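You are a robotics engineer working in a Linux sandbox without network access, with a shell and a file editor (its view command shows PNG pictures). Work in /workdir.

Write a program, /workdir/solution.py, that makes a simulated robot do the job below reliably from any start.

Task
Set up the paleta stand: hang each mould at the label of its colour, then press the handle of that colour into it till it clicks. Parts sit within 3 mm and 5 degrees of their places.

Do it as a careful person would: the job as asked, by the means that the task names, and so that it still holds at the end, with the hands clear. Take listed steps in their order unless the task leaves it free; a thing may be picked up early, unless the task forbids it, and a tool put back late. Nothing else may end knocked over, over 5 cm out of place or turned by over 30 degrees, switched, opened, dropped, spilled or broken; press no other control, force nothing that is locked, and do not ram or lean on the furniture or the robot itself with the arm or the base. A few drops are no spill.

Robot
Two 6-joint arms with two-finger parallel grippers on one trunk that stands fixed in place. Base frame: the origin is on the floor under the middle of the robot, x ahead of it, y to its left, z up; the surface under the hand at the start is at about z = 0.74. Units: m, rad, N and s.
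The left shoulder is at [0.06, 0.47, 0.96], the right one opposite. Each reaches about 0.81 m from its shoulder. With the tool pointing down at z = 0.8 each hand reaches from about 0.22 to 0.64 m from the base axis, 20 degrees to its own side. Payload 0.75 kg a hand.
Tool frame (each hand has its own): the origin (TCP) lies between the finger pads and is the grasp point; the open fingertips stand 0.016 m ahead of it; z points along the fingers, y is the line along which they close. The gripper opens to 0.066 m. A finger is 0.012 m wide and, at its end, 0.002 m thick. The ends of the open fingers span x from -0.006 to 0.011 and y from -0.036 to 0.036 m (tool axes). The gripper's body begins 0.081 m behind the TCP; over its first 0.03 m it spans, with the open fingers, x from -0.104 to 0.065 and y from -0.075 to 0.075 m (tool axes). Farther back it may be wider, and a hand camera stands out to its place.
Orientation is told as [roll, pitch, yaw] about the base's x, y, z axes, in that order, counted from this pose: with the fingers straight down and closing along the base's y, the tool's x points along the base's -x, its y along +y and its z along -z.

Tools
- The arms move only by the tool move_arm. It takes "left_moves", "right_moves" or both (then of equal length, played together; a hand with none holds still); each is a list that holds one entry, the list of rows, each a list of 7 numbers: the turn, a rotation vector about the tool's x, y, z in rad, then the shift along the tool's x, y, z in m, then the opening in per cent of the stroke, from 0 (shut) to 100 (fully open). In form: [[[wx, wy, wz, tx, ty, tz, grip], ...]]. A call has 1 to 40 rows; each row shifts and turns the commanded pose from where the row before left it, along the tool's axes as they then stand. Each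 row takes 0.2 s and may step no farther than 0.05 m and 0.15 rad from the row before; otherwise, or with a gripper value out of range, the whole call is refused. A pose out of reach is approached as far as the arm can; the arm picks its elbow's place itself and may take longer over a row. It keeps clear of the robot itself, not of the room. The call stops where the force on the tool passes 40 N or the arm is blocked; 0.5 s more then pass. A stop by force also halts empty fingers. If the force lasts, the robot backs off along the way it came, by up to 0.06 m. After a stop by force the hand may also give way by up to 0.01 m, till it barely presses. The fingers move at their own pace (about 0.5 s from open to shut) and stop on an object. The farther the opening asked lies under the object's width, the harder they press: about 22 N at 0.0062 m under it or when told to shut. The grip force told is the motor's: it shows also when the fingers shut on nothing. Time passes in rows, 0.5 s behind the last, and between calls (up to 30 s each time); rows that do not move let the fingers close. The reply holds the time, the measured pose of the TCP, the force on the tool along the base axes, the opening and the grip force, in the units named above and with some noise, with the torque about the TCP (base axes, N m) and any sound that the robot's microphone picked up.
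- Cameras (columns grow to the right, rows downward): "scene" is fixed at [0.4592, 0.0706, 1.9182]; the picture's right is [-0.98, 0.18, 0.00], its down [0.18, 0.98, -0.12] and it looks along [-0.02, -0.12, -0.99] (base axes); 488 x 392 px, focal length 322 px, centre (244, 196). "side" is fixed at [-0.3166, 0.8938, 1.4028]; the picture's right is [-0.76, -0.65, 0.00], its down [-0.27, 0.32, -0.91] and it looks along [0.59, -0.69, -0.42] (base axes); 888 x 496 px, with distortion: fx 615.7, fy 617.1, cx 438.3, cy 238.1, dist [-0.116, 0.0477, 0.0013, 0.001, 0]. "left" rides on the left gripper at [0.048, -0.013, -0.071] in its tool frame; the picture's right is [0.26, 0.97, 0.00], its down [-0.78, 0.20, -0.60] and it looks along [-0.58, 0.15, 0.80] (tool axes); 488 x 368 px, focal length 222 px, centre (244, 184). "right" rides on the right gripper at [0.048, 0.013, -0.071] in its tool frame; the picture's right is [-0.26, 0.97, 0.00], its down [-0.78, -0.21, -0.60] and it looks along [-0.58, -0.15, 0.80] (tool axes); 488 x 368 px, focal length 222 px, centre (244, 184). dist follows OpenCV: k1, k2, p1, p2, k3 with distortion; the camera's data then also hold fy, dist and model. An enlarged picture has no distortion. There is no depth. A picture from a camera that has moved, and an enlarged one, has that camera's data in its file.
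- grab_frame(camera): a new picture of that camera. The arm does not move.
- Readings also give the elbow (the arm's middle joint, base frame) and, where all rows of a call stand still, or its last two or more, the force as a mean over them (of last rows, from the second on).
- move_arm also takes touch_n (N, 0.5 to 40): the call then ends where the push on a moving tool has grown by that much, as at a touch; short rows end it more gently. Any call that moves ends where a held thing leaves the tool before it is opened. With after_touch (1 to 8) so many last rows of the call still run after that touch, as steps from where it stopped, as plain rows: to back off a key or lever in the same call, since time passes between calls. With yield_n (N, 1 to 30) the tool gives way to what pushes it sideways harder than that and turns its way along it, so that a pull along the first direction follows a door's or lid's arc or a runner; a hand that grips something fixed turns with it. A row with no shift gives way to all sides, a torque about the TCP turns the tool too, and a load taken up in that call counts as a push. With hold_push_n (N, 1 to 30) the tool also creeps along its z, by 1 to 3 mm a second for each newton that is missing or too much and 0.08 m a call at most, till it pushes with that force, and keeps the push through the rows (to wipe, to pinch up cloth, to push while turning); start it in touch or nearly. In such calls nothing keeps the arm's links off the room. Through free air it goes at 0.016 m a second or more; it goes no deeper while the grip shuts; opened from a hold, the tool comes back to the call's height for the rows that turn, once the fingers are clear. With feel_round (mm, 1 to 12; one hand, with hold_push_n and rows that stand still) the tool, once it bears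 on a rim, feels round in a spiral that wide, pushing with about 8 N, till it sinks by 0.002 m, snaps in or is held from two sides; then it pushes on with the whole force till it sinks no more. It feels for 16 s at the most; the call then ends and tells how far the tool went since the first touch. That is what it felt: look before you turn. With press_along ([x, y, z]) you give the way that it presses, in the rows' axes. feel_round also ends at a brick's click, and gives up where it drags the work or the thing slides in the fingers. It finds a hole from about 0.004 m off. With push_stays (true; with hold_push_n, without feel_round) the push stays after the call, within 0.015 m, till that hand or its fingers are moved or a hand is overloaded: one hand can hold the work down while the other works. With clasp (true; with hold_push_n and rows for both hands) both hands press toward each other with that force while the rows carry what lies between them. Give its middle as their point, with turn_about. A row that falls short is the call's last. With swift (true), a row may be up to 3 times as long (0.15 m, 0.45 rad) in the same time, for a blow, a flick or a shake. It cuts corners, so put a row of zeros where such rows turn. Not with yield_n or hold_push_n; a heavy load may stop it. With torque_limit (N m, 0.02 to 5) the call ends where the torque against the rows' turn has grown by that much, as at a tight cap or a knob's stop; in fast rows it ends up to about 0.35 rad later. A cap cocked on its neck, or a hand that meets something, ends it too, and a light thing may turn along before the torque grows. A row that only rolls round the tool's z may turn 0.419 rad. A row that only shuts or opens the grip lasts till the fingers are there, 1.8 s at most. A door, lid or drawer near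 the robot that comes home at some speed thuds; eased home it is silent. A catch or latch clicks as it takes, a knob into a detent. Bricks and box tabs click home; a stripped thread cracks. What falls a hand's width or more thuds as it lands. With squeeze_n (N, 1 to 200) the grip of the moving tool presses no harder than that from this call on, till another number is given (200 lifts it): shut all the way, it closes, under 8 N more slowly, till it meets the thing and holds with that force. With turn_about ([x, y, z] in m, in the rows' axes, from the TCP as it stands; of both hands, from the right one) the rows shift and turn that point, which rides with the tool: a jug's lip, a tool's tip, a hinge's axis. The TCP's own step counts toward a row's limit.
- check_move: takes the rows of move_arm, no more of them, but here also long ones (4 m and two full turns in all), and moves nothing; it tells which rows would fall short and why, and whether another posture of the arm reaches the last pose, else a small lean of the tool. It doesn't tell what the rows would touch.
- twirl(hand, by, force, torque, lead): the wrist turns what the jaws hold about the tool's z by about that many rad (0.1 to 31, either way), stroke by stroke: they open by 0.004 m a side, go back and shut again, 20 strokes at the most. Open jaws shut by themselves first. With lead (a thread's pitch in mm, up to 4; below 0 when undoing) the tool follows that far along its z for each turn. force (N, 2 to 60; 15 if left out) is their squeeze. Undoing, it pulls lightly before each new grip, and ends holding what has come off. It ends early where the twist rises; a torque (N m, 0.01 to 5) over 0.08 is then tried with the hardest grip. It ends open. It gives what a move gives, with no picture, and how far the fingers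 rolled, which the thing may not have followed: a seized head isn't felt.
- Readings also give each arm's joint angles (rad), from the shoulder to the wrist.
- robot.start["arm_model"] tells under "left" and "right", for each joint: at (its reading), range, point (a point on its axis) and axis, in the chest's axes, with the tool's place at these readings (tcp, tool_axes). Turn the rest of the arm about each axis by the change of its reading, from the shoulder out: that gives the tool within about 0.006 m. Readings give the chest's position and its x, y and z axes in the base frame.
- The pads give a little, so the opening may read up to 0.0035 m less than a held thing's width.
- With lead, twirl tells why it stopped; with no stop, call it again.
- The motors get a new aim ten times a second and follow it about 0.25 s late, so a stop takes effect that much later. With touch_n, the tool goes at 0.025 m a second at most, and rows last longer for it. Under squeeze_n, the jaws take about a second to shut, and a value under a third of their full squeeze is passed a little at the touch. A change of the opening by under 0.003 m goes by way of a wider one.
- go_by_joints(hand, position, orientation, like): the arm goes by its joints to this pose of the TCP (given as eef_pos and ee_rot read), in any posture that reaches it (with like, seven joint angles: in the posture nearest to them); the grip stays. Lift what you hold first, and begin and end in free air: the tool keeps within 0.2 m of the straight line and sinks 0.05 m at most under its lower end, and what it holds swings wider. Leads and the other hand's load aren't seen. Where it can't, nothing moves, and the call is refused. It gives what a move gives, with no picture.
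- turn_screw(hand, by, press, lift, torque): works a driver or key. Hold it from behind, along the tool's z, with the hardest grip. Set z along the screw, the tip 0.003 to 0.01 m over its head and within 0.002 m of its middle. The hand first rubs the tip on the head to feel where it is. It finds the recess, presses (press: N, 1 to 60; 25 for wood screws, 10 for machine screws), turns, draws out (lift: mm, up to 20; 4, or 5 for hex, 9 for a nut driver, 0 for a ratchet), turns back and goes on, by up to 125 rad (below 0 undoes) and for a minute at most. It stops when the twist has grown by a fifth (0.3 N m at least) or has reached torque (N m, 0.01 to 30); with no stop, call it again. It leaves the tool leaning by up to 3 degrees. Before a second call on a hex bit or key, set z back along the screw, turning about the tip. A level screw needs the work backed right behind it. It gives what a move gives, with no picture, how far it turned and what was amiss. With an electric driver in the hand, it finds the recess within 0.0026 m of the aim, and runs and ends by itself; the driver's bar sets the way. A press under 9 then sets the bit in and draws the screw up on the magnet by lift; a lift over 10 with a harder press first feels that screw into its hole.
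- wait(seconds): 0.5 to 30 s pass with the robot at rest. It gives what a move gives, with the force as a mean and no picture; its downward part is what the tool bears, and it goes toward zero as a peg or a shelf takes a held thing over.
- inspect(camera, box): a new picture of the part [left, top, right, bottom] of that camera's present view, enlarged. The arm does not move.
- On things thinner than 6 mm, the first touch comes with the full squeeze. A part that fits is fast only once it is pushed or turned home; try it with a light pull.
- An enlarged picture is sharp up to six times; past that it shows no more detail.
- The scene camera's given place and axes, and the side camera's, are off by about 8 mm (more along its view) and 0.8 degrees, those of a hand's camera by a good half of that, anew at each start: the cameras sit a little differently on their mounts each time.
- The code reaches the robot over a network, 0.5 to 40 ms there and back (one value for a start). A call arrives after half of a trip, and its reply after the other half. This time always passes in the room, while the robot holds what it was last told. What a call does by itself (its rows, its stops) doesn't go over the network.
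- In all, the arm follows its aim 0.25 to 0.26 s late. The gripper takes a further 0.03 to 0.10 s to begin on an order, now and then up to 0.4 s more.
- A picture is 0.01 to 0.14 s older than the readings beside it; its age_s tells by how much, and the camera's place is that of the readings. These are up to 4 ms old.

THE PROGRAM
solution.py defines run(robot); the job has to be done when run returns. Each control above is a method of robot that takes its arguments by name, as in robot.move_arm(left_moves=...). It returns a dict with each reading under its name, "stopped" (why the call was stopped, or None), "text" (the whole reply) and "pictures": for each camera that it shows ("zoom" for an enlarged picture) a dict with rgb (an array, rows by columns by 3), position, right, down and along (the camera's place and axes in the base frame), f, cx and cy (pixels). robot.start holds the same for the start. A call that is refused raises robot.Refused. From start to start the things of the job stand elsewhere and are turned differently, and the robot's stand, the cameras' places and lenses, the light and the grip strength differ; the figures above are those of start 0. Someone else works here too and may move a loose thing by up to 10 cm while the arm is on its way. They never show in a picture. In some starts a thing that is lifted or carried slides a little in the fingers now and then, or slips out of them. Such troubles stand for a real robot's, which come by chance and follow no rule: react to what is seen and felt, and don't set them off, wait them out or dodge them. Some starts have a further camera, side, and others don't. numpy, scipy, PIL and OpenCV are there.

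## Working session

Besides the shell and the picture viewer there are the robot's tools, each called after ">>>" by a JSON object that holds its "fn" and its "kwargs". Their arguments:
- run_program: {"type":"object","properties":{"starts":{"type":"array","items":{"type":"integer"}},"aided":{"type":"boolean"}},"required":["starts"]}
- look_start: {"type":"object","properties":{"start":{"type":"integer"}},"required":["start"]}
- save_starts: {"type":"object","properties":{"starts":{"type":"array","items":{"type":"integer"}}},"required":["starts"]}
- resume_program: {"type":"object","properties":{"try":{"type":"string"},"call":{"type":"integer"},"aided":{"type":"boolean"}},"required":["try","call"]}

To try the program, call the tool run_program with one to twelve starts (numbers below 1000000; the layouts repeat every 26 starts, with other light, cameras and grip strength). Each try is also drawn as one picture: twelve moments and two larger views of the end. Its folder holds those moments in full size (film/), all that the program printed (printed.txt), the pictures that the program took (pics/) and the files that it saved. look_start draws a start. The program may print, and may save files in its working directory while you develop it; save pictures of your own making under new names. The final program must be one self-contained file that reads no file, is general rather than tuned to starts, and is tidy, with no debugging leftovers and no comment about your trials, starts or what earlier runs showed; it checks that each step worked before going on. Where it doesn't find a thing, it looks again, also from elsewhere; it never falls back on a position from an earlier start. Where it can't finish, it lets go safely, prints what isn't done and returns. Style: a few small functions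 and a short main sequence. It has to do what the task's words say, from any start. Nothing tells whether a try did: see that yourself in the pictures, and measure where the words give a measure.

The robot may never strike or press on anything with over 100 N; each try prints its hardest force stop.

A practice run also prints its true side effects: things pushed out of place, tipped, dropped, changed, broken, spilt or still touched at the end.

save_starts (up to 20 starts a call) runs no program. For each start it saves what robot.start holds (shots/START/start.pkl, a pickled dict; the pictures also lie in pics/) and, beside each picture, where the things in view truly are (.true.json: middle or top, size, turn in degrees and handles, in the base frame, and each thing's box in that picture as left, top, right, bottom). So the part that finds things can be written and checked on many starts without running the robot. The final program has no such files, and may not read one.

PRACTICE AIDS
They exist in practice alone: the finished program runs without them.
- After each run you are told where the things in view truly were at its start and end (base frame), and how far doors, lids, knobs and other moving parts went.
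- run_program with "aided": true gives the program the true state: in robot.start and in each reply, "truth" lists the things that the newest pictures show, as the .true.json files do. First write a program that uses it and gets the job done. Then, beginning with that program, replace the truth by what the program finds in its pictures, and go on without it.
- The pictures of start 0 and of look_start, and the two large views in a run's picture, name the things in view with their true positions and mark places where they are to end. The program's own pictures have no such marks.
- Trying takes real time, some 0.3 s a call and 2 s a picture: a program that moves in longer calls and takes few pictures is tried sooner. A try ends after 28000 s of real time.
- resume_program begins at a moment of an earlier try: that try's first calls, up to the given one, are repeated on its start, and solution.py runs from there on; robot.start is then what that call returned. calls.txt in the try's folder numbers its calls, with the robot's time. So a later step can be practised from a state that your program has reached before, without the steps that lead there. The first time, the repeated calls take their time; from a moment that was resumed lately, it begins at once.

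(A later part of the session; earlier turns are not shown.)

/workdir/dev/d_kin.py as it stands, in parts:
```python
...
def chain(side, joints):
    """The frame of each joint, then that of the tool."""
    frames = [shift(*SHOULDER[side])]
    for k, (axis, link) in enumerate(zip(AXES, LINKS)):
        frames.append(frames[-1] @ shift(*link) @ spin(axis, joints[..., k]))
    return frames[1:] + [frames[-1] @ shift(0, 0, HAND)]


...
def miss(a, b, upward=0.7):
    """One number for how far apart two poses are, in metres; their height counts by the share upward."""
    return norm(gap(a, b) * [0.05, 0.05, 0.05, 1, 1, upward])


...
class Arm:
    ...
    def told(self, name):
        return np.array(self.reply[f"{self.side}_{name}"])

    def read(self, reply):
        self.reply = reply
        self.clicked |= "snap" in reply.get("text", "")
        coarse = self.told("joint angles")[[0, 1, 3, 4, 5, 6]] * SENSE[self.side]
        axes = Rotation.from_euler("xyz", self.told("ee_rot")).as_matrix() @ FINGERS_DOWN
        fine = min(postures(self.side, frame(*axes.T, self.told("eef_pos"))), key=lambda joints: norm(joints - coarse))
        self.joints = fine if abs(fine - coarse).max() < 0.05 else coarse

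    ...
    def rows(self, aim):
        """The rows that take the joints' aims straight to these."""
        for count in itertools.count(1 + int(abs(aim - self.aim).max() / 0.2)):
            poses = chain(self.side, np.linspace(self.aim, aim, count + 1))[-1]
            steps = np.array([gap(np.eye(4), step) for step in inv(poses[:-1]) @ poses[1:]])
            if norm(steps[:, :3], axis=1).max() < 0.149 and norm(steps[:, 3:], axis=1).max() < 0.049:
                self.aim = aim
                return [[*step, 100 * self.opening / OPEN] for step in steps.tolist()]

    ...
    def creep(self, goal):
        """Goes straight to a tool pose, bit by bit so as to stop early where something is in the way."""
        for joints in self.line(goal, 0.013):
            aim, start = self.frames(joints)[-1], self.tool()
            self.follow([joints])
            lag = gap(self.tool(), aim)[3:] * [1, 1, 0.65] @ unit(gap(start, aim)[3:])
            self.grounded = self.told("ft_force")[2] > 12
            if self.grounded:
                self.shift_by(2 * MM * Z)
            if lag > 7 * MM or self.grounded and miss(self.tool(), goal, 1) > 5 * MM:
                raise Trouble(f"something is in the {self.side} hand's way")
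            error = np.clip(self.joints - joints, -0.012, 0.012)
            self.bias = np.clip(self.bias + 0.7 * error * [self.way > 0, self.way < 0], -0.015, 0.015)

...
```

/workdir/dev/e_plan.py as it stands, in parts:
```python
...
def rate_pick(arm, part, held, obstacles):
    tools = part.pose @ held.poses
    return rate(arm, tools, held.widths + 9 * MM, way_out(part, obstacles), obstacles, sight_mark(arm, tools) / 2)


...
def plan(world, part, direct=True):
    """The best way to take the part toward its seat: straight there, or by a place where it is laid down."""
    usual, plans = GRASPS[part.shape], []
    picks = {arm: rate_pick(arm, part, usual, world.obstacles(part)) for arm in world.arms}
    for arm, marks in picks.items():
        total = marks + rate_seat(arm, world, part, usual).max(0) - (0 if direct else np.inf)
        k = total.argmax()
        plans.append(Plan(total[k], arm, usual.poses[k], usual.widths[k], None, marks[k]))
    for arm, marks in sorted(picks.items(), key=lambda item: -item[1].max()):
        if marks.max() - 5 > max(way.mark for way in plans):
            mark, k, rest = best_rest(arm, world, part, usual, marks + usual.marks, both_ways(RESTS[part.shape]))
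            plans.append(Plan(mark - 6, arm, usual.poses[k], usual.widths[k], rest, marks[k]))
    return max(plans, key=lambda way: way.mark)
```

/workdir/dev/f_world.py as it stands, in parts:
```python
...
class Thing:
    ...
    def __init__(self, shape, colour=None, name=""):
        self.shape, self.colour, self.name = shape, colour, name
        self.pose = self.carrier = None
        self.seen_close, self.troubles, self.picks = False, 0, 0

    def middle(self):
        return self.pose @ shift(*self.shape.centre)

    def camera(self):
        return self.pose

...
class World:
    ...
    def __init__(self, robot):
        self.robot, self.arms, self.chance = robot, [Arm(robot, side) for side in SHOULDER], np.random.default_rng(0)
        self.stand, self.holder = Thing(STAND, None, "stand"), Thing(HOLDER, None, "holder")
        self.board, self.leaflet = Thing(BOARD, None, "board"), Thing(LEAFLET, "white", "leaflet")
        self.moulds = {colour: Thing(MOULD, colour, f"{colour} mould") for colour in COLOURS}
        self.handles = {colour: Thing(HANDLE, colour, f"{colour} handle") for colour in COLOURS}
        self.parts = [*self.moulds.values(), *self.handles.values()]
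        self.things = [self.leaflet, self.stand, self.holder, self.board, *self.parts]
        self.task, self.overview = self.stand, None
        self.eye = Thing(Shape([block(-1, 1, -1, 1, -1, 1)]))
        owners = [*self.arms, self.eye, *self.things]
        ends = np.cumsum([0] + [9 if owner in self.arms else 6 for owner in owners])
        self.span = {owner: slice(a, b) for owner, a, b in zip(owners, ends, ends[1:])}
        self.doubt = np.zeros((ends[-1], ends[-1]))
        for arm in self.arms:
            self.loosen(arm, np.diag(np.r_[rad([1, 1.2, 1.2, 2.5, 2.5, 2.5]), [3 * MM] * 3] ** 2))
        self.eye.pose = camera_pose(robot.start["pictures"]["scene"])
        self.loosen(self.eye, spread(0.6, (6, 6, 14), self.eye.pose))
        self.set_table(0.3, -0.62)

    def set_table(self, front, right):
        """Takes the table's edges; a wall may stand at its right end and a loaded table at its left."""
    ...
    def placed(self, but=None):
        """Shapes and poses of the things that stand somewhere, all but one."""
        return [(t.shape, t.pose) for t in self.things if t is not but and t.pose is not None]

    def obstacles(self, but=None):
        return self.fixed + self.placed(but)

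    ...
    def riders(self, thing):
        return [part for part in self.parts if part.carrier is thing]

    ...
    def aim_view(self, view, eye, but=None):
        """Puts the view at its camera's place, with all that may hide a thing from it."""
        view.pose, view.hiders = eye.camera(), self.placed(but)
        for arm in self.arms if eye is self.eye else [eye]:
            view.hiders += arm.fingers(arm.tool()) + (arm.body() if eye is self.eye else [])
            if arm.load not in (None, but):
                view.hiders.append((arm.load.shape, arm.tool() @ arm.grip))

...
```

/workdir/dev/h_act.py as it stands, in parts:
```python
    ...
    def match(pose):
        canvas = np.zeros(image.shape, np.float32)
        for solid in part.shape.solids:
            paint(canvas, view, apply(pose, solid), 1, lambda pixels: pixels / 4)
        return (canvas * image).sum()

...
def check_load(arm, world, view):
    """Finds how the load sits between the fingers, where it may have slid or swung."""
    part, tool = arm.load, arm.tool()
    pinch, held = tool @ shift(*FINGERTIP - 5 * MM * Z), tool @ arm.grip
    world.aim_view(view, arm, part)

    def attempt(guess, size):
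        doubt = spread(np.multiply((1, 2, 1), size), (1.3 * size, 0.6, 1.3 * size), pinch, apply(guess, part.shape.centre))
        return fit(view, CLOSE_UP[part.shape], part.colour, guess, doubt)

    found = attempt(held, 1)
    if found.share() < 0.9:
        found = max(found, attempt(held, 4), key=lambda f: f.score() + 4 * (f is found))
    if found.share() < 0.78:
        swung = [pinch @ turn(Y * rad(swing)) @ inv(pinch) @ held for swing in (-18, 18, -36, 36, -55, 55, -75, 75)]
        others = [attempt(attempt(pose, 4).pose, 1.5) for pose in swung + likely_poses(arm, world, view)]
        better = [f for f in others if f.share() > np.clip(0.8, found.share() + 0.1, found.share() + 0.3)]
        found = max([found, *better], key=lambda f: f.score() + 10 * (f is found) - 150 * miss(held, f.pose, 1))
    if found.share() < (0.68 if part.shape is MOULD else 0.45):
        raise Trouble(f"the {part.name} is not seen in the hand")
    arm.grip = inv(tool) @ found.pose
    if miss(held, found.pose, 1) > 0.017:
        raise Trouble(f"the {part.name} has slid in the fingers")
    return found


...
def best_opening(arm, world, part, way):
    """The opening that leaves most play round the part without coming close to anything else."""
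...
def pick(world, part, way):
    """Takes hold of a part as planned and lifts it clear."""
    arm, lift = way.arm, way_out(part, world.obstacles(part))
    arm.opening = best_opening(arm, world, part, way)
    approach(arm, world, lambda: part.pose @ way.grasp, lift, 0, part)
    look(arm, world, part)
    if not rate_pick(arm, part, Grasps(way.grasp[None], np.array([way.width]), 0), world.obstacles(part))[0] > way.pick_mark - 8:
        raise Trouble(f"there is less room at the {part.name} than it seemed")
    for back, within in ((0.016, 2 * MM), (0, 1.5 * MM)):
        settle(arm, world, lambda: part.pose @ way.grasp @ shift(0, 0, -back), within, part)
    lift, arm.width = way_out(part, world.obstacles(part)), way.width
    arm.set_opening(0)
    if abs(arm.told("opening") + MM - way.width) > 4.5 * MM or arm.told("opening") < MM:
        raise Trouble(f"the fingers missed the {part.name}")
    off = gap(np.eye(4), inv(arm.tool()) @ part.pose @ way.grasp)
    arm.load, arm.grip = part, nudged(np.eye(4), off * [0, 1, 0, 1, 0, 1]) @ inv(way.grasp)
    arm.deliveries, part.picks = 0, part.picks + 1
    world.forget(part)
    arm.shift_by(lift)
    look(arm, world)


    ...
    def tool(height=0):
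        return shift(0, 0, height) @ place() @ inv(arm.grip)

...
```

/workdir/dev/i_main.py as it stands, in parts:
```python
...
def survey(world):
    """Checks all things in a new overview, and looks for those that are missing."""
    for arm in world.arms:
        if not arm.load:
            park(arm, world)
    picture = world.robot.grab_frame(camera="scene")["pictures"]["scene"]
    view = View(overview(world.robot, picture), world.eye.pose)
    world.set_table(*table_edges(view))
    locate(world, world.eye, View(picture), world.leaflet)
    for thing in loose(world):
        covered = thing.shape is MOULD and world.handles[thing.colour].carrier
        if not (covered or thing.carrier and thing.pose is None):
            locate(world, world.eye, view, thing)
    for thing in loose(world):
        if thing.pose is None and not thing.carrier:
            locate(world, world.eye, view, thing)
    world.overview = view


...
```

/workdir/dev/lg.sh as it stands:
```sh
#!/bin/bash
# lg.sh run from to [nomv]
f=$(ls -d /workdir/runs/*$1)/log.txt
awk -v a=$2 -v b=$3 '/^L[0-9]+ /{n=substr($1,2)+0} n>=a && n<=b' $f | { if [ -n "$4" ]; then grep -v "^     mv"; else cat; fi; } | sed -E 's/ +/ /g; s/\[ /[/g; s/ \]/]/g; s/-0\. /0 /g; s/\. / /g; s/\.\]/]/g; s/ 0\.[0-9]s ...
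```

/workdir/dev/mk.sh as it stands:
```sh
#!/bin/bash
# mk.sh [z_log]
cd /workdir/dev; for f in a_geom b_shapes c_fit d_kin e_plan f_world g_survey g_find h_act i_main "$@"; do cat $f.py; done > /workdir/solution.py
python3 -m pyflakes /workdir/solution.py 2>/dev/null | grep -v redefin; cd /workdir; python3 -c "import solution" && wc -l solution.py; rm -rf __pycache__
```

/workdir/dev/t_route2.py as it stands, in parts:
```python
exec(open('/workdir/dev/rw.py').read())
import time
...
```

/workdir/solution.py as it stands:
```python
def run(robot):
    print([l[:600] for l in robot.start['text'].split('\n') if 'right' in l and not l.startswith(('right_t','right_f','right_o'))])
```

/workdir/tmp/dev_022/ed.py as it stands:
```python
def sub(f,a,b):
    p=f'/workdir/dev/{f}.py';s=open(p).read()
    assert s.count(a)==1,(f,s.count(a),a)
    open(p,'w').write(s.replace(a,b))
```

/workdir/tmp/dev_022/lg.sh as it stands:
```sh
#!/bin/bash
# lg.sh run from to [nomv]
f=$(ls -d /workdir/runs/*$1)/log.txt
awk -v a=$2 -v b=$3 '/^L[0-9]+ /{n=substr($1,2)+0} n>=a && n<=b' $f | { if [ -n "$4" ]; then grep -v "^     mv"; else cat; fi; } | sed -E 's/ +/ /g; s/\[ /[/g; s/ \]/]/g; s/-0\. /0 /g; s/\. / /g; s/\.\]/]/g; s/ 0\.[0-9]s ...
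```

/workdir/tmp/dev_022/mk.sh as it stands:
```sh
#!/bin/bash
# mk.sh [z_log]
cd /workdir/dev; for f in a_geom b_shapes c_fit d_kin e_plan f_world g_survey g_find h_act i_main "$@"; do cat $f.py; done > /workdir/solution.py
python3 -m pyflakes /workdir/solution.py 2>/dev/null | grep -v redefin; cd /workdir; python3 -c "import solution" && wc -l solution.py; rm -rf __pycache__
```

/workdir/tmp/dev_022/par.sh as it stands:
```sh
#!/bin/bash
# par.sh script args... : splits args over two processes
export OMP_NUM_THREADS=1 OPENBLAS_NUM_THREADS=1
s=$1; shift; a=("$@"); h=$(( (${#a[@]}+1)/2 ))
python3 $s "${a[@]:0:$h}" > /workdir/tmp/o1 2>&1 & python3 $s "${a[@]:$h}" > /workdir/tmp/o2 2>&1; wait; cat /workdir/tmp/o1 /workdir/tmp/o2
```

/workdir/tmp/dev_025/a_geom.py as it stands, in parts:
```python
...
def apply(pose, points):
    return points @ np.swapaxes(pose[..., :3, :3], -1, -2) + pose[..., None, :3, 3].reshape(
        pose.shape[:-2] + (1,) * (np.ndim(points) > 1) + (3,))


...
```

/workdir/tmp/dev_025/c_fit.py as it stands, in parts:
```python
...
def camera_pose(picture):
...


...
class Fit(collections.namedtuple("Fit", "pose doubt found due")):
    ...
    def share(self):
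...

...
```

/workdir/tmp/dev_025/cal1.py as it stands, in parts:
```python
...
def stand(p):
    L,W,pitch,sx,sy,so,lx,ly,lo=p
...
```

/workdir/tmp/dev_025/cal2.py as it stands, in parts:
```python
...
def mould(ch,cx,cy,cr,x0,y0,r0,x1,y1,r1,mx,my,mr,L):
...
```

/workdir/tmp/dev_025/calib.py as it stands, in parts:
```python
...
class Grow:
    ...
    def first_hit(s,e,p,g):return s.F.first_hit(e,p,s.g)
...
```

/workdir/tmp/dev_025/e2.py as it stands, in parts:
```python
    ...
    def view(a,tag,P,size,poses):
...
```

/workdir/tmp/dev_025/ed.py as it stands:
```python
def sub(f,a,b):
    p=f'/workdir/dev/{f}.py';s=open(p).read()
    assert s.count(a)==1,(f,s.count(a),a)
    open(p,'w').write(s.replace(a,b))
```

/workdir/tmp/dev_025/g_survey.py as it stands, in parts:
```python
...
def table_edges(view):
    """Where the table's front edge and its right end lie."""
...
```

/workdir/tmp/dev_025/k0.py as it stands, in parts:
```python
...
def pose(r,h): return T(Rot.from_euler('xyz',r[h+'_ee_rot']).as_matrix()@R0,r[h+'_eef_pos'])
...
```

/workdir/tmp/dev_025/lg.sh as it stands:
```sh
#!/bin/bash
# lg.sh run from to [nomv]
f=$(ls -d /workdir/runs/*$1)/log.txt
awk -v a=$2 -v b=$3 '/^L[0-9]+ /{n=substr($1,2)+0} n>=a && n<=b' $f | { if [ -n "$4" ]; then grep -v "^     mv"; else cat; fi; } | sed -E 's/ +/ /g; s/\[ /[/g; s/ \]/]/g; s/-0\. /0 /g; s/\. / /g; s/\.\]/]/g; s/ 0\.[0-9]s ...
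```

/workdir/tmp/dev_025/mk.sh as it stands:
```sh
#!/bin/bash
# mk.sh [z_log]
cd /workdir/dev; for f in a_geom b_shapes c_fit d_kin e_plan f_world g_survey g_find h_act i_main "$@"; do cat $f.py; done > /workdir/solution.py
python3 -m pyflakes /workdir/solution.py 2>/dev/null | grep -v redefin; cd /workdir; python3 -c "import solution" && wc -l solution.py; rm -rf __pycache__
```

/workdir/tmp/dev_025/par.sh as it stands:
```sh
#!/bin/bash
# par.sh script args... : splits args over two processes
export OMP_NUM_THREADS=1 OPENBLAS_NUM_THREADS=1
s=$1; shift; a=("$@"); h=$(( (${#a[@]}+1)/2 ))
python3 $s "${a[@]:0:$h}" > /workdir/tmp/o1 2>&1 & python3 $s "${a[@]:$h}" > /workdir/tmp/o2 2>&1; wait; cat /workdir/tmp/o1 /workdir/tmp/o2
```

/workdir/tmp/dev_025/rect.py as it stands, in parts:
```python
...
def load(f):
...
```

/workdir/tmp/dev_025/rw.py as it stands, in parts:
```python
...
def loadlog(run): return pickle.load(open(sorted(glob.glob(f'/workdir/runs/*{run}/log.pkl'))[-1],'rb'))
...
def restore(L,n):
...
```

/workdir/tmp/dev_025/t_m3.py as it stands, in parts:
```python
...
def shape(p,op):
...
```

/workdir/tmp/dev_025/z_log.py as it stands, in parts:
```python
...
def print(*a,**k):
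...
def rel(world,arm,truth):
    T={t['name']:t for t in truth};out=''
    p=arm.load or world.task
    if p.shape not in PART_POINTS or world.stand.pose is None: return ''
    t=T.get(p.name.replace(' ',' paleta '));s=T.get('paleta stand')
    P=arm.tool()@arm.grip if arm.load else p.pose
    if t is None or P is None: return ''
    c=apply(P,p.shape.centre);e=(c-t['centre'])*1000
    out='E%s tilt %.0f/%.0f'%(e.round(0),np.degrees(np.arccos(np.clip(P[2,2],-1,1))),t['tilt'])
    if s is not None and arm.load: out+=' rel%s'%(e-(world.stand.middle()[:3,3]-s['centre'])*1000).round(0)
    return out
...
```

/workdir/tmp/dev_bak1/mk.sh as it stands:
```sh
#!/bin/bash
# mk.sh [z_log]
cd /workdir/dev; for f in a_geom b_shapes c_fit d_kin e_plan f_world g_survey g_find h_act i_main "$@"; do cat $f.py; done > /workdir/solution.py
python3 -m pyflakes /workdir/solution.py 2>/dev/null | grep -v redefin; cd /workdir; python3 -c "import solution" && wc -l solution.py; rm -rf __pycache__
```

```bash
cd /workdir/dev; python3 - <<'EOF'
from ed import sub
sub('d_kin','''        """The rows that take the joints' aims straight to these."""
''','''        """The rows that take the joints' aims straight to these. None ends with the wrist quite straight."""
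''')
sub('d_kin','''            poses = chain(self.side, np.linspace(self.aim, aim, count + 1))[-1]
''','''            aims = np.linspace(self.aim, aim, count + 1)
            aims[1:, 4] = np.copysign(abs(aims[1:, 4]).clip(0.04), aims[1:, 4])
            poses = chain(self.side, aims)[-1]
''')
sub('d_kin','''                self.aim = aim
''','''                self.aim = aims[-1]
''')
sub('d_kin','''            self.grounded = self.told("ft_force")[2] > 12
''','''            self.grounded, short = self.told("ft_force")[2] > 12, miss(self.tool(), goal, 1) > 6 * MM
''')
sub('d_kin','''self.grounded and miss(self.tool(), goal, 1) > 5 * MM:''','''self.grounded and short:''')
sub('f_world','''        self.seen_close, self.troubles, self.picks = False, 0, 0
''','''        self.seen_close, self.troubles, self.picks, self.vain_grasps = False, 0, 0, []
''')
sub('e_plan','''    usual, plans = GRASPS[part.shape], []
    picks = {arm: rate_pick(arm, part, usual, world.obstacles(part)) for arm in world.arms}
''','''    usual, plans = GRASPS[part.shape], []
    tools = part.pose @ usual.poses
    tried = sum((tools[:, :3, 2] @ tool[:3, 2] > 0.96) & (norm((tools - tool)[:, :3, 3], axis=1) < 0.02) for tool in part.vain_grasps)
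    picks = {arm: rate_pick(arm, part, usual, world.obstacles(part)) - 3 * tried for arm in world.arms}
''')
sub('h_act','''    arm.opening = best_opening(arm, world, part, way)
''','''    arm.opening = best_opening(arm, world, part, way)
    part.vain_grasps.append(part.pose @ way.grasp)
''')
sub('h_act','''    arm.deliveries, part.picks = 0, part.picks + 1
''','''    arm.deliveries, part.picks, part.vain_grasps = 0, part.picks + 1, []
''')
sub('f_world','''        self.task, self.overview = self.stand, None
''','''        self.task, self.overview, self.edges_seen = self.stand, None, []
''')
sub('i_main','''    world.set_table(*table_edges(view))
''','''    if not any(arm.load for arm in world.arms):
        world.edges_seen.append(table_edges(view))
        world.set_table(*np.median(world.edges_seen, axis=0))
''')
EOF
W=170 ./lg.sh 027_start62 84 96 1; python3 show.py 027_start62 87 89 90 91
```

```text
L84 r t335 d [0 0 0 -0.1 0.1 0.4] ho:48/62 yh:28/33 gh:50/51 E[-6 -6 5] tilt 11/12
L85 r t338 d [0 0 0 0 0 0] ho:32/41 yh:46/59 load:38/41 d[0.2 0.7 -0.4 0.5 0 0.9] E[-5 -6 4] tilt 11/12 rel[-4 0 3]
## press
L86 r t345 d [0.3 0.1 0.4 0.5 0.8 -1.5] bo:58/74 ym:56/60 wm:34/41 st:120/122 load:40/41 d[-0.2 -0.3 0 -0.3 0 -0.2] E[-1 -6 1] tilt 0/0 rel[1 0 -1]
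L87 r t346 d [0.2 0 0 0.3 -0.9 0.4] bo:71/82 ym:72/80 st:85/85 load:40/41 d[-0.1 0.1 0 0 0 0.1] E[-1 -6 1] tilt 0/0 rel[1 0 -0]
L88 r t349 d [0.1 0 0 0 -0.2 0.1] bo:79/80 pm:58/58 ym:44/47 st:77/77 load:39/42 d[0 -2.1 0.1 -1.1 0 -1.3] E[-3 -6 1] tilt 2/0 rel[-1 0 0]
L89 r t351 d [0 0 -0.1 0.3 -0.1 0.1] bo:73/73 pm:51/51 ym:33/39 st:74/74 load:38/43 d[0 -2.9 0 -1.3 0.1 -2.1] E[-6 -7 2] tilt 3/2 rel[-4 -1 1]
L90 r t353 d [0 0 0 0.1 -0.1 -0.1] bo:53/54 pm:28/28 ym:35/40 st:72/72 load:38/43 d[0.1 -4.1 -0.1 -1.4 0.2 -3.2] E[-10 -8 2] tilt 4/4 rel[-8 -2 0]
L91 r t354 d [0 0 0 0 0 0.1] bo:30/30 ym:30/34 st:67/67 load:42/43 d[-1.1 3.6 -0.3 1.8 0.3 4.3] E[-1 -7 1] tilt 4/4 rel[1 -1 -0]
!! the right hand does not get into place
## recover
L92 SURVEY le:135/135 st:207/207 ho:210/228 bo:259/266 pm:36/37 ym:106/110 wm:106/108 ph:106/111 yh:81/111 yh:94/109 wh:105/108
L93 r t356 d [0.1 0 -0.1 0 -0.1 0.8] st:61/61 bo:62/76 gm:19/27 ym:41/41 load:43/43 d[0.1 0 0 0 -0.1 0] E[-2 -8 1] tilt 4/4 rel[1 -1 -0]
## press
L94 r t358 d [0 0 0 0 -0.4 0] bo:68/82 ym:24/24 wm:23/24 st:66/66 load:41/43 d[0 0.1 0 0 0 0.1] E[-1 -8 2] tilt 1/1 rel[1 -1 0]
L95 r t359 d [0.1 0 0.1 -0.2 0.3 -0.5] bo:48/59 ym:70/70 st:77/77 load:42/43 d[0 -0.1 -0.1 0 0 -0] E[-1 -8 2] tilt 0/1 rel[1 -1 0]
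L96 r t363 d [0 0 0 -0.2 0.5 -0.1] bo:55/56 pm:40/40 ym:27/34 st:69/69 load:43/44 d[0.4 0.4 -0.2 0.2 -0.1 0.3] E[-1 -7 1] tilt 1/1 rel[1 -1 -0]
## let_go
```

View /workdir/tmp/a.png

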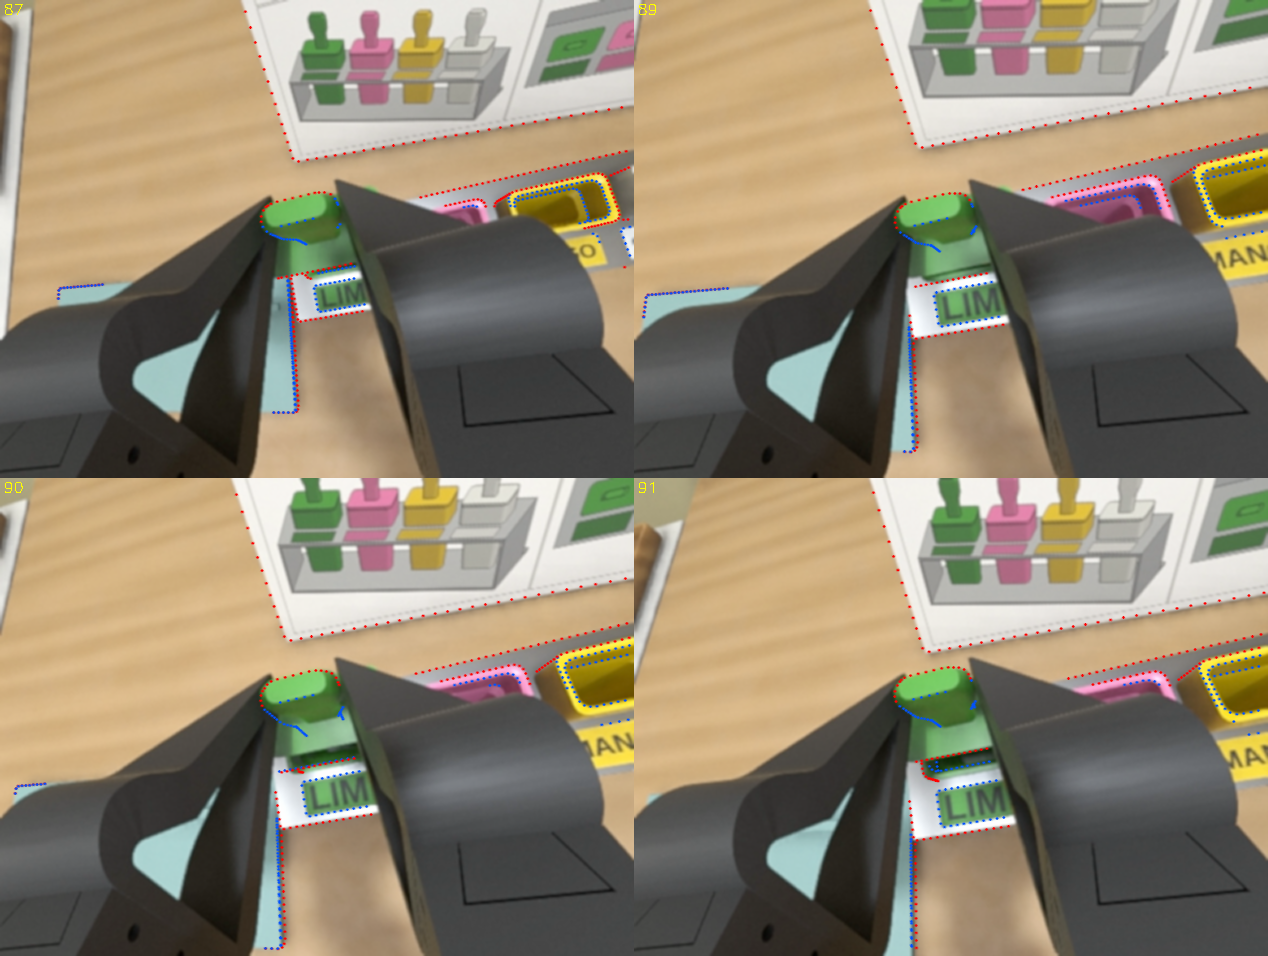

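```bash
cd /workdir/dev; cat > t_load4.py <<'EOF'
exec(open('/workdir/dev/rw.py').read())
R=[]
for run in sys.argv[1:]:
    L=loadlog(run);g=None
    for n,r in enumerate(L):
        t={t['name']:t for t in r['truth'] or []}.get((r['load'] or '').replace(' ',' paleta '))
        if not(t and 'handle' in r['load'] and r['poses']['stand'] is not None): g=None;continue
        seat=r['poses']['stand']@SEATS[r['load'].split()[0]]
        if norm((seat-r['tool']@r['grip'])[:2,3])>0.03: g=None;continue
        w,arm,v=restore(L,n)
        if g is not None: arm.grip=g
        try: f=check_load(arm,w,v);sh=f.share()
        except Trouble: sh=0
        s={t['name']:t for t in r['truth']}.get('paleta stand')
        if s is None: continue
        e=(apply(arm.tool()@arm.grip,HANDLE.centre)-t['centre']-(w.stand.middle()[:3,3]-s['centre']))*1000
        if g is None: e0=e
        else: R.append((run,n,r['load'],norm((e-e0)[:2]),norm(e[:2]),sh))
        g=arm.grip
pickle.dump(R,open('/workdir/tmp/l4_%s.pkl'%sys.argv[1],'wb'))
A=np.array([r[3:] for r in R]);print(len(A),'drift',np.percentile(A[:,0],[50,90,97,100]).round(1),'err',np.percentile(A[:,1],[50,90,97,100]).round(1),'share',np.percentile(A[:,2],[1,10,50]).round(2))
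print([(r[0][-7:],r[1],r[2][0],round(r[3],1)) for r in R if r[3]>3.2])
EOF
RUNS="$(ls ../runs | grep -E '^02[67]')"; ./par.sh t_load4.py $RUNS
python3 - <<'EOF'
from ed import sub
sub('c_fit','''    """A picture, its camera's pose, and the things (shape, pose) that may hide others in it."""

    def __init__(self, picture, pose=None, hiders=()):
''','''    """A picture and its camera's pose, with the things (shape, pose) that may hide the one sought or look alike."""

    def __init__(self, picture, pose=None):
''')
sub('c_fit','''        self.hiders, self.masks = list(hiders), {}
''','''        self.hiders, self.alike, self.masks = [], [], {}
''')
sub('c_fit','''    tints = np.where(due, np.array([tint for _, tint in shape.outlines] + [colour], object)[shape.tag[index]], None)
''','''    tints = np.where(due, np.array([tint for _, tint in shape.outlines] + [colour], object)[shape.tag[index]], None)
    for other, there in view.alike:
        tints[np.isfinite(other.first_hit(apply(inv(there), view.pose[:3, 3]), apply(inv(there), points)))] = None
''')
sub('f_world','''        view.pose, view.hiders = eye.camera(), self.placed(but)
''','''        view.pose, view.hiders = eye.camera(), self.placed(but)
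        view.alike = [(MOULD, mould.pose) for mould in self.moulds.values() if mould.carrier and but is self.handles[mould.colour]
                      and but is getattr(eye, "load", None)]
''')
EOF
grep -n "View(" *.py | grep -E "^[a-i]_" ; ./par.sh t_load4.py $RUNS
```

```text
74 drift [1.2 3.2 4.1 9.4] err [ 1.2  2.6  4.7 12.7] share [0.72 0.86 0.94]
[('_start0', 103, 'w', np.float64(9.4)), ('_start0', 104, 'w', np.float64(3.5)), ('_start0', 105, 'w', np.float64(3.3)), ('_start0', 107, 'w', np.float64(3.3)), ('start10', 95, 'g', np.float64(6.0)), ('start10', 143, 'p', np.float64(3.5)), ('start10', 144, 'p', np.float64(4.0)), ('start10', 145, 'p', np.float64(4.2))]
107 drift [ 0.9  2.7  5.9 12.9] err [1.  1.9 3.1 9.7] share [0.77 0.83 0.94]
[('start53', 85, 'g', np.float64(3.5)), ('start53', 86, 'g', np.float64(6.7)), ('start53', 87, 'g', np.float64(12.9)), ('start53', 88, 'g', np.float64(6.0)), ('start57', 69, 'g', np.float64(3.4)), ('start57', 78, 'p', np.float64(3.9)), ('start62', 89, 'g', np.float64(5.2)), ('start62', 90, 'g', np.float64(8.7))]
g_survey.py:5:    view = View(picture)
g_survey.py:14:        to_whole = np.c_[np.eye(2) * scale, (view.centre + 0.5) * times - 0.5 - View(zoom).centre * scale]
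h_act.py:10:    found = fit(View(picture, arm.told_mount), fingers, "black", np.eye(4), doubt, 200)
h_act.py:83:    view = View(picture or arm.picture())
i_main.py:22:    view = View(overview(world.robot, picture), world.eye.pose)
i_main.py:26:    locate(world, world.eye, View(picture), world.leaflet)
74 drift [1.2 2.8 3.9 9.4] err [ 1.2  2.3  3.  12.7] share [0.76 0.86 0.95]
[('_start0', 103, 'w', np.float64(9.4)), ('_start0', 104, 'w', np.float64(3.6)), ('_start0', 105, 'w', np.float64(3.3)), ('_start0', 107, 'w', np.float64(3.3)), ('start10', 143, 'p', np.float64(3.5)), ('start10', 144, 'p', np.float64(4.0)), ('start10', 145, 'p', np.float64(4.1))]
107 drift [0.9 2.5 3.8 4.8] err [0.9 1.6 2.4 2.8] share [0.77 0.87 0.95]
[('start53', 85, 'g', np.float64(3.4)), ('start53', 86, 'g', np.float64(4.8)), ('start53', 87, 'g', np.float64(4.1)), ('start53', 88, 'g', np.float64(4.7)), ('start57', 69, 'g', np.float64(3.4)), ('start57', 78, 'p', np.float64(3.9)), ('start59', 125, 'y', np.float64(3.3))]
```

```bash
cd /workdir/dev; python3 - <<'EOF'
from ed import sub
sub('f_world','''        view.pose, view.hiders = eye.camera(), self.placed(but)
        view.alike = [(MOULD, mould.pose) for mould in self.moulds.values() if mould.carrier and but is self.handles[mould.colour]
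                      and but is getattr(eye, "load", None)]
''','''        view.pose, view.hiders, view.alike = eye.camera(), self.placed(but), []
''')
sub('h_act','''    world.aim_view(view, arm, part)

''','''    world.aim_view(view, arm, part)
    view.alike = [(t.shape, t.pose) for t in world.riders(world.stand) if t.colour == part.colour and t.pose is not None]

''')
EOF
W=170 ./lg.sh 026_start0 100 108 1; python3 show.py 026_start0 102 103 104 107
```

```text
L100 r t351 d [0 0 0 0.4 -0.1 0.1] ho:51/58 ph:97/103 wh:61/62 E[0 0 1] tilt 1/0
L101 r t354 d [0 0 0 -0.2 0.2 0.3] st:29/29 ho:68/80 ph:27/28 load:52/56 d[-0.6 0.4 0.1 -0.2 0.5 -0.1] E[0 0 0] tilt 0/1 rel[2 0 -0]
## press
L102 r t356 d [0.4 -1 -0.1 2.1 1.2 5.2] ho:133/157 pm:57/62 ym:24/25 wm:109/131 gh:27/28 yh:58/65 st:234/239 load:55/56 d[-0.1 0.1 -0.1 0.2 0 -0.1] E[0 1 -3] tilt 2/3 rel
L103 r t357 d [0.1 0.3 0.1 -2.3 1 -0.2] ho:39/155 pm:23/76 wm:30/52 yh:14/64 st:101/165 st:50/111 [st 70/138 m15] load:55/56 d[0 -0.2 -0.3 0 0 -0.2] E[6 9 12] tilt 0/2 re
L104 r t359 d [-0.8 0.6 -0.5 -3.1 -4.3 -5.4] ho:112/131 pm:56/57 wm:40/44 yh:63/65 st:115/117 load:55/56 d[0 0.1 0.2 0 0 0.1] E[-3 0 1] tilt 1/1 rel[0 1 1]
L105 r t360 d [0 0.1 -0.1 -0.4 0.1 -0.5] ho:135/158 pm:65/65 wm:56/59 yh:63/64 st:113/115 load:53/56 d[0.1 -0.8 0.2 -0.3 0 -0.4] E[-3 -1 1] tilt 2/1 rel[0 0 0]
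L106 r t363 d [0 0 0 0.3 0 0.1] ho:56/74 wm:22/23 yh:57/57 st:92/94 load:50/51 d[-0.1 0.6 0.1 0.2 0 0.2] E[-3 -1 0] tilt 0/1 rel[0 0 0]
L107 r t364 d [0 0 0 0.1 0 -0] ho:62/78 pm:20/20 yh:38/38 st:92/95 load:49/51 d[0 0.2 -0.1 0.1 0 0.1] E[-3 -1 0] tilt 1/1 rel[0 0 -0]
## let_go
L108 r t370 d [0 -0.1 0.1 -0.2 0 -0.2] st:115/121 ho:71/88 pm:41/41 yh:36/36 wh:56/56 E[-3 -1 -0] tilt 0/0
## pick ph r-11 w14 p112^> [651.5 -405.6 758.8]
```

View /workdir/tmp/a.png

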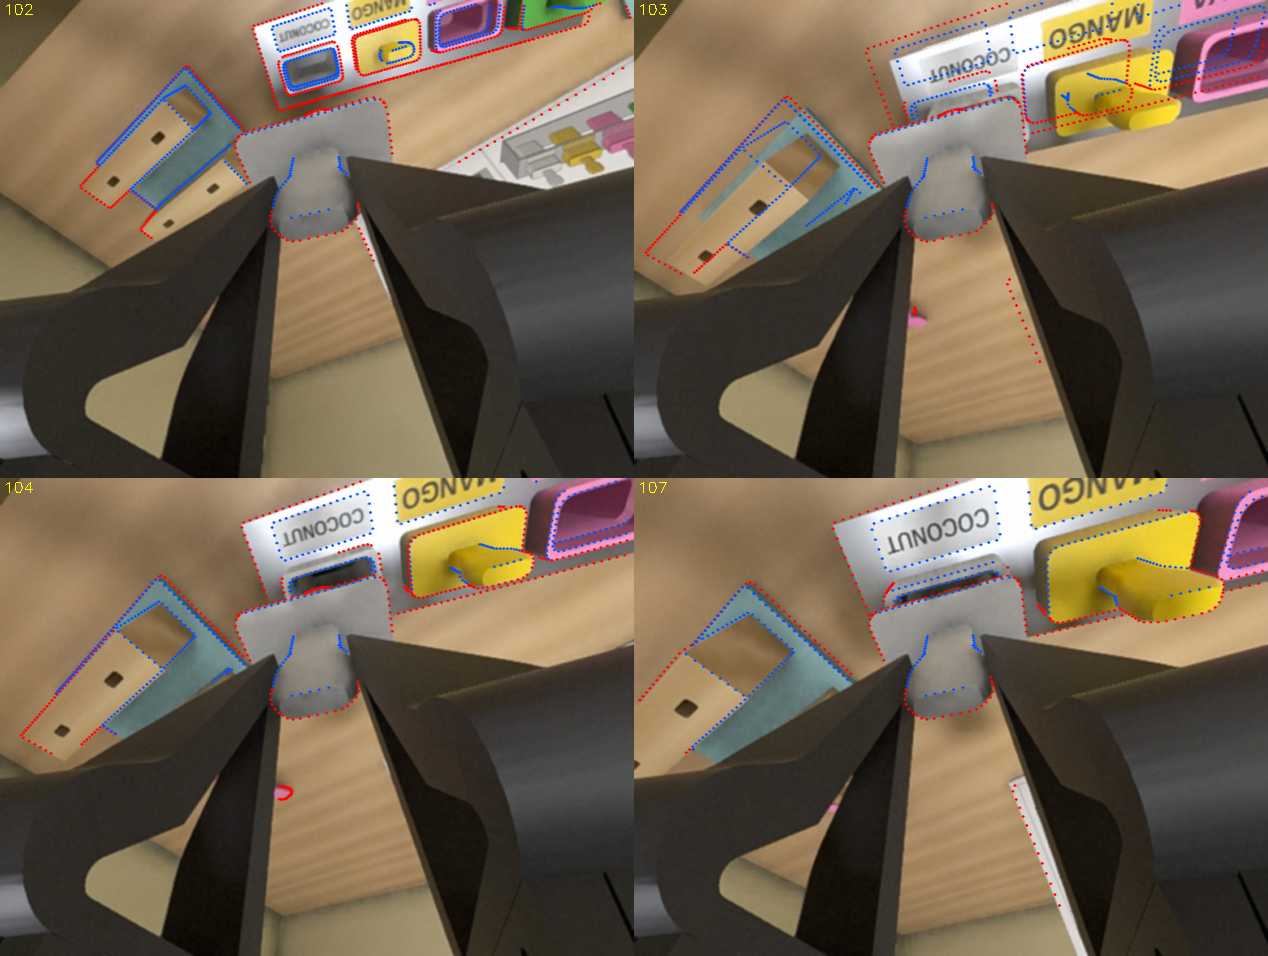

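```bash
cd /workdir/dev; W=200 ./lg.sh 026_start0 101 104 | grep -E "mv|^L" | cut -c1-130; python3 - <<'EOF'
exec(open('/workdir/dev/rw.py').read())
np.set_printoptions(precision=1,suppress=True,linewidth=200)
A=[]
for run in sorted(glob.glob('/workdir/runs/02[67]*')):
    L=pickle.load(open(run+'/log.pkl','rb'));M={}
    for n,r in enumerate(L):
        if r['side']: M.setdefault(r['side'],[]).append((n,inv(chain(r['side'],r['joints'])[-1])@camera_pose(r['pic']),r['pic'].get('age_s')))
    for s,v in M.items():
        for n,m,age in v[1:]:
            g=gap(v[0][1],m);A.append((run[-11:],n,np.degrees(norm(g[:3])),norm(g[3:])*1000,age))
B=np.array([a[2:4] for a in A]);print(len(B),np.percentile(B,[50,90,99,100],axis=0).T)
print([(a[0],a[1],round(a[2],1),round(a[3],1),a[4]) for a in sorted(A,key=lambda a:-a[3])[:12]])
print([a for a in A if a[0].endswith('6_start0') and 101<a[1]<105])
EOF
```

```text
L101 r t354 d [0 0 0 -0.2 0.2 0.3] st:29/29 ho:68/80 ph:27/28 load:52/56 d[-0.6 0.4 0.1 -0.2 0.5 -0.1] E[0 0 0] tilt 0/1 rel[2 0 -
 mv r 225 err [-0.1 0.2 0.4 0.5 -0.5 -0.8] q [0.62, 0.72, 0.41, -0.01, 2.06, 0.86] F [-11.7 -8.3 -6.3] o23.0
L102 r t356 d [0.4 -1 -0.1 2.1 1.2 5.2] ho:133/157 pm:57/62 ym:24/25 wm:109/131 gh:27/28 yh:58/65 st:234/239 load:55/56 d[-0.1 0.1
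 mv r 122 err [-0.2 0.3 0.1 -1.4 0.5 2.3] q [0.62, 0.58, 1.07, -0.01, 1.56, 0.87] F [12.1 9.2 1.9] o23.0
L103 r t357 d [0.1 0.3 0.1 -2.3 1 -0.2] ho:39/155 pm:23/76 wm:30/52 yh:14/64 st:101/165 st:50/111 [st 70/138 m15] load:55/56 d[0 -
 mv r 5 err [-0.3 0.4 0 -1.5 -1.5 -1.4] q F [-11.5 -6.8 -1.6] o23.0
L104 r t359 d [-0.8 0.6 -0.5 -3.1 -4.3 -5.4] ho:112/131 pm:56/57 wm:40/44 yh:63/65 st:115/117 load:55/56 d[0 0.1 0.2 0 0 0.1] E[-3
 mv r 12 err [0.1 -0.3 -0.1 2 -0.1 1] q F [-11.3 -8.3 -3] o23.0
3035 [[0.1 0.2 0.4 0.4]
 [0.8 1.7 2.2 3.2]]
[('/026_start6', 111, np.float64(0.2), np.float64(3.2), 0.048), ('027_start62', 93, np.float64(0.1), np.float64(2.7), 0.047), ('/026_start6', 74, np.float64(0.1), np.float64(2.4), 0.038), ('/026_start6', 72, np.float64(0.1), np.float64(2.4), 0.044), ('026_start20', 105, np.float64(0.2), np.float64(2.4), 0.103), ('026_start20', 129, np.float64(0.1), np.float64(2.4), 0.104), ('026_start20', 103, np.float64(0.2), np.float64(2.4), 0.092), ('026_start20', 93, np.float64(0.1), np.float64(2.4), 0.121), ('026_start20', 45, np.float64(0.1), np.float64(2.3), 0.102), ('027_start53', 104, np.float64(0.3), np.float64(2.3), 0.107), ('026_start20', 66, np.float64(0.2), np.float64(2.3), 0.101), ('/026_start6', 44, np.float64(0.1), np.float64(2.3), 0.022)]
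[('/026_start0', 102, np.float64(0.05969503698458918), np.float64(0.326355408250451), 0.029), ('/026_start0', 103, np.float64(0.06460403362486011), np.float64(0.5184598143885925), 0.03), ('/026_start0', 104, np.float64(0.09469552986596448), np.float64(0.17618451546954375), 0.038)]
```

```bash
cd /workdir/dev; python3 - <<'EOF'
import glob,re,numpy as np
np.set_printoptions(precision=1,suppress=True,linewidth=200)
R=[];low=[]
for f in sorted(glob.glob('/workdir/runs/02[567]*/log.txt')):
    mv=0;F=None
    for l in open(f):
        m=re.match(r'\s+mv . +(\d+)',l)
        if m: mv+=int(m[1]);continue
        m=re.match(r'L(\d+) ([lr]) t\d+ d \[([^\]]*)\](.*)',l)
        if m:
            d=np.array(m[3].split(),float);R.append((f.split('/')[3],int(m[1]),mv,np.linalg.norm(d[3:]),d));mv=0
            fits=[(int(a),int(b)) for a,b in re.findall(r'(?:st|ho|bo):(\d+)/(\d+)',m[4])]
            if fits and int(m[1])>2 and max(b for a,b in fits)>80 and max(a/b for a,b in fits if b>40)<0.72: low.append(f.split('/')[3]+' '+l.strip()[:140])
S=[r for r in R if r[2]<20 and r[1]>2];print(len(S),np.percentile([r[3] for r in S],[50,90,99]))
for r in sorted(S,key=lambda r:-r[3])[:8]: print(r)
S=[r for r in R if 20<r[2]<140 and r[1]>2];print(len(S),np.percentile([r[3] for r in S],[50,90,99]))
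for r in sorted(S,key=lambda r:-r[3])[:8]: print(r)
print(len(low));print('\n'.join(re.sub(r' +',' ',x) for x in low[:14]))
EOF
```

```text
593 [0.3 0.9 2.8]
('026_start0', 104, 5, np.float64(7.567033764957046), array([-0.8,  0.6, -0.5, -3.1, -4.3, -5.4]))
('026_start10', 143, 19, np.float64(5.142956348249516), array([-0.5,  0.2,  0.3, -0.9, -0.8, -5. ]))
('025_start17', 27, 8, np.float64(3.138470965295043), array([ 0.3,  0.3, -0.1,  0.9, -0.2, -3. ]))
('025_start15', 17, 5, np.float64(2.989983277545211), array([ 0.2,  0.4, -0.2, -1.3,  0.7, -2.6]))
('026_start126', 59, 9, np.float64(2.9427877939124323), array([-0.2, -0.2,  0. ,  0.3, -0.4,  2.9]))
('025_start17', 30, 10, np.float64(2.9171904291629644), array([ 0.5, -0.1,  0.2,  0.7,  2.1, -1.9]))
('026_start10', 83, 6, np.float64(2.7477263328068173), array([-0.1,  0.1,  0.1,  0.5, -0.1, -2.7]))
('026_start17', 94, 15, np.float64(2.567099530598687), array([ 0.2, -0. ,  0. , -0.3,  0.5, -2.5]))
2632 [0.6 1.9 4.3]
('026_start20', 5, 74, np.float64(9.761659694949419), array([ 0.4, -0.7, -0.1, -4.1,  7.8, -4.2]))
('025_start15', 72, 114, np.float64(9.416474924301555), array([ 1. , -0.1,  0. , -2.5,  4.1,  8.1]))
('025_start15', 47, 121, np.float64(6.621933252457322), array([ 0.1,  0.2,  0.3, -2.6,  3. ,  5.3]))
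('025_start15', 91, 116, np.float64(6.613622305514581), array([ 0.6,  0.1,  0. , -3.3,  4.2,  3.9]))
('026_start10', 77, 110, np.float64(6.5261014396038926), array([ 0.1,  0. ,  0.8, -6.1,  2.3, -0.3]))
('025_start15', 67, 116, np.float64(5.9169248769948055), array([-0.1, -0.1, -0.6, -0. , -3. ,  5.1]))
('026_start17', 21, 34, np.float64(5.673623181001713), array([-0.1,  0.3,  0.9, -1.9,  5.3,  0.7]))
('025_start15', 6, 111, np.float64(5.507267925205746), array([-0.1, -0.1, -0.7, -4. , -3.7,  0.8]))
51
025_start13 L35 l t150 d [-0. 0.1 0.2 0. 1.2 -0.1] st:21/21 bo:99/138 pm:106/108 wm:131/136 E[-18. 12. 0.] tilt 90/90 0.1s
025_start13 L36 l t152 d [ 0. 0.1 -0.1 0.1 -0.5 -0.7] bo:46/104 pm:83/85 wm:140/146 E[-18. 12. 0.] tilt 90/90 0.1s
025_start14 L120 r t454 d [-0. -0. 0.1 0.4 0.8 -0.1] ho:66/94 ph:93/96 E[-6. -9. -0.] tilt 78/78 0.2s
025_start14 L123 r t462 d [0. 0. 0. 0. 0. 0.] ho:64/89 load:48/51 d[ 0.1 -0.5 -0. -1.2 0. -0.5] E[ -5. -10. 0.] tilt 77/78 rel[-1. -1. -0.] 0.2s
025_start15 L6 l t54 d [-0.1 -0.1 -0.7 -4. -3.7 0.8] st:25/27 bo:59/92 pm:70/72 ym:95/102 wm:108/111 gm:117/119 E[-7. -1. 1.] tilt 90/90 0.2s
025_start18 L52 r t219 d [ 0. -0. 0. 0.1 0.2 0. ] st:136/189 gm:28/38 ym:53/65 pm:42/46 E[-9. -5. -0.] tilt 0/0 0.2s
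025_start19 L5 r t50 d [0. 0. 0. 0. 0. 0.] ho:54/95 wh:50/131 E[-16. -8. -2.] tilt 90/90 0.1s
025_start19 L16 l t91 d [ 0.1 0.1 -0.1 -0.7 0.1 -0.3] st:31/33 bo:61/91 gm:20/25 wm:70/77 ym:136/138 E[-13. -5. 0.] tilt 89/90 0.1s
025_start20 L4 r t42 d [ 1.8 2.5 -3.9 -18.5 -3.9 0.7] ho:90/147 gh:51/53 ph:27/98 yh:124/128 E[-26. -3. 1.] tilt 6/6 0.1s
025_start21 L109 r t404 d [-0.1 -0. 0.1 -1.5 -0.5 -0.4] st:30/34 bo:77/107 gm:23/34 pm:19/25 yh:65/65 E[ 1. 3. -1.] tilt 71/71 0.2s
025_start22 L77 l t308 d [-0.2 -0.1 -0.1 -0.5 -0.2 0.7] st:103/150 pm:19/22 yh:57/57 load:132/134 d[-0.1 0.1 -0. -0. 0.1 0.1] E[2. 5. 2.] tilt 84/
025_start22 L79 l t313 d [ 0. 0. -0.1 -0.4 -0. -0. ] st:111/165 gm:18/20 ym:25/29 yh:57/57 wm:126/139 E[1. 4. 1.] tilt 84/84 0.2s
026_start0 L103 r t357 d [ 0.1 0.3 0.1 -2.3 1. -0.2] ho:39/155 pm:23/76 wm:30/52 yh:14/64 st:101/165 st:50/111 [st 70/138 m15] load:55/56 d[ 0. -0
026_start126 L52 l t194 d [-0. 0.1 0. -0.2 0.3 -0.6] bo:66/94 wm:30/31 pm:84/88 E[-4. -2. 1.] tilt 84/84 0.1s
```

```bash
cd /workdir/dev; ./mk.sh z_log
```

```text
1804 solution.py
```

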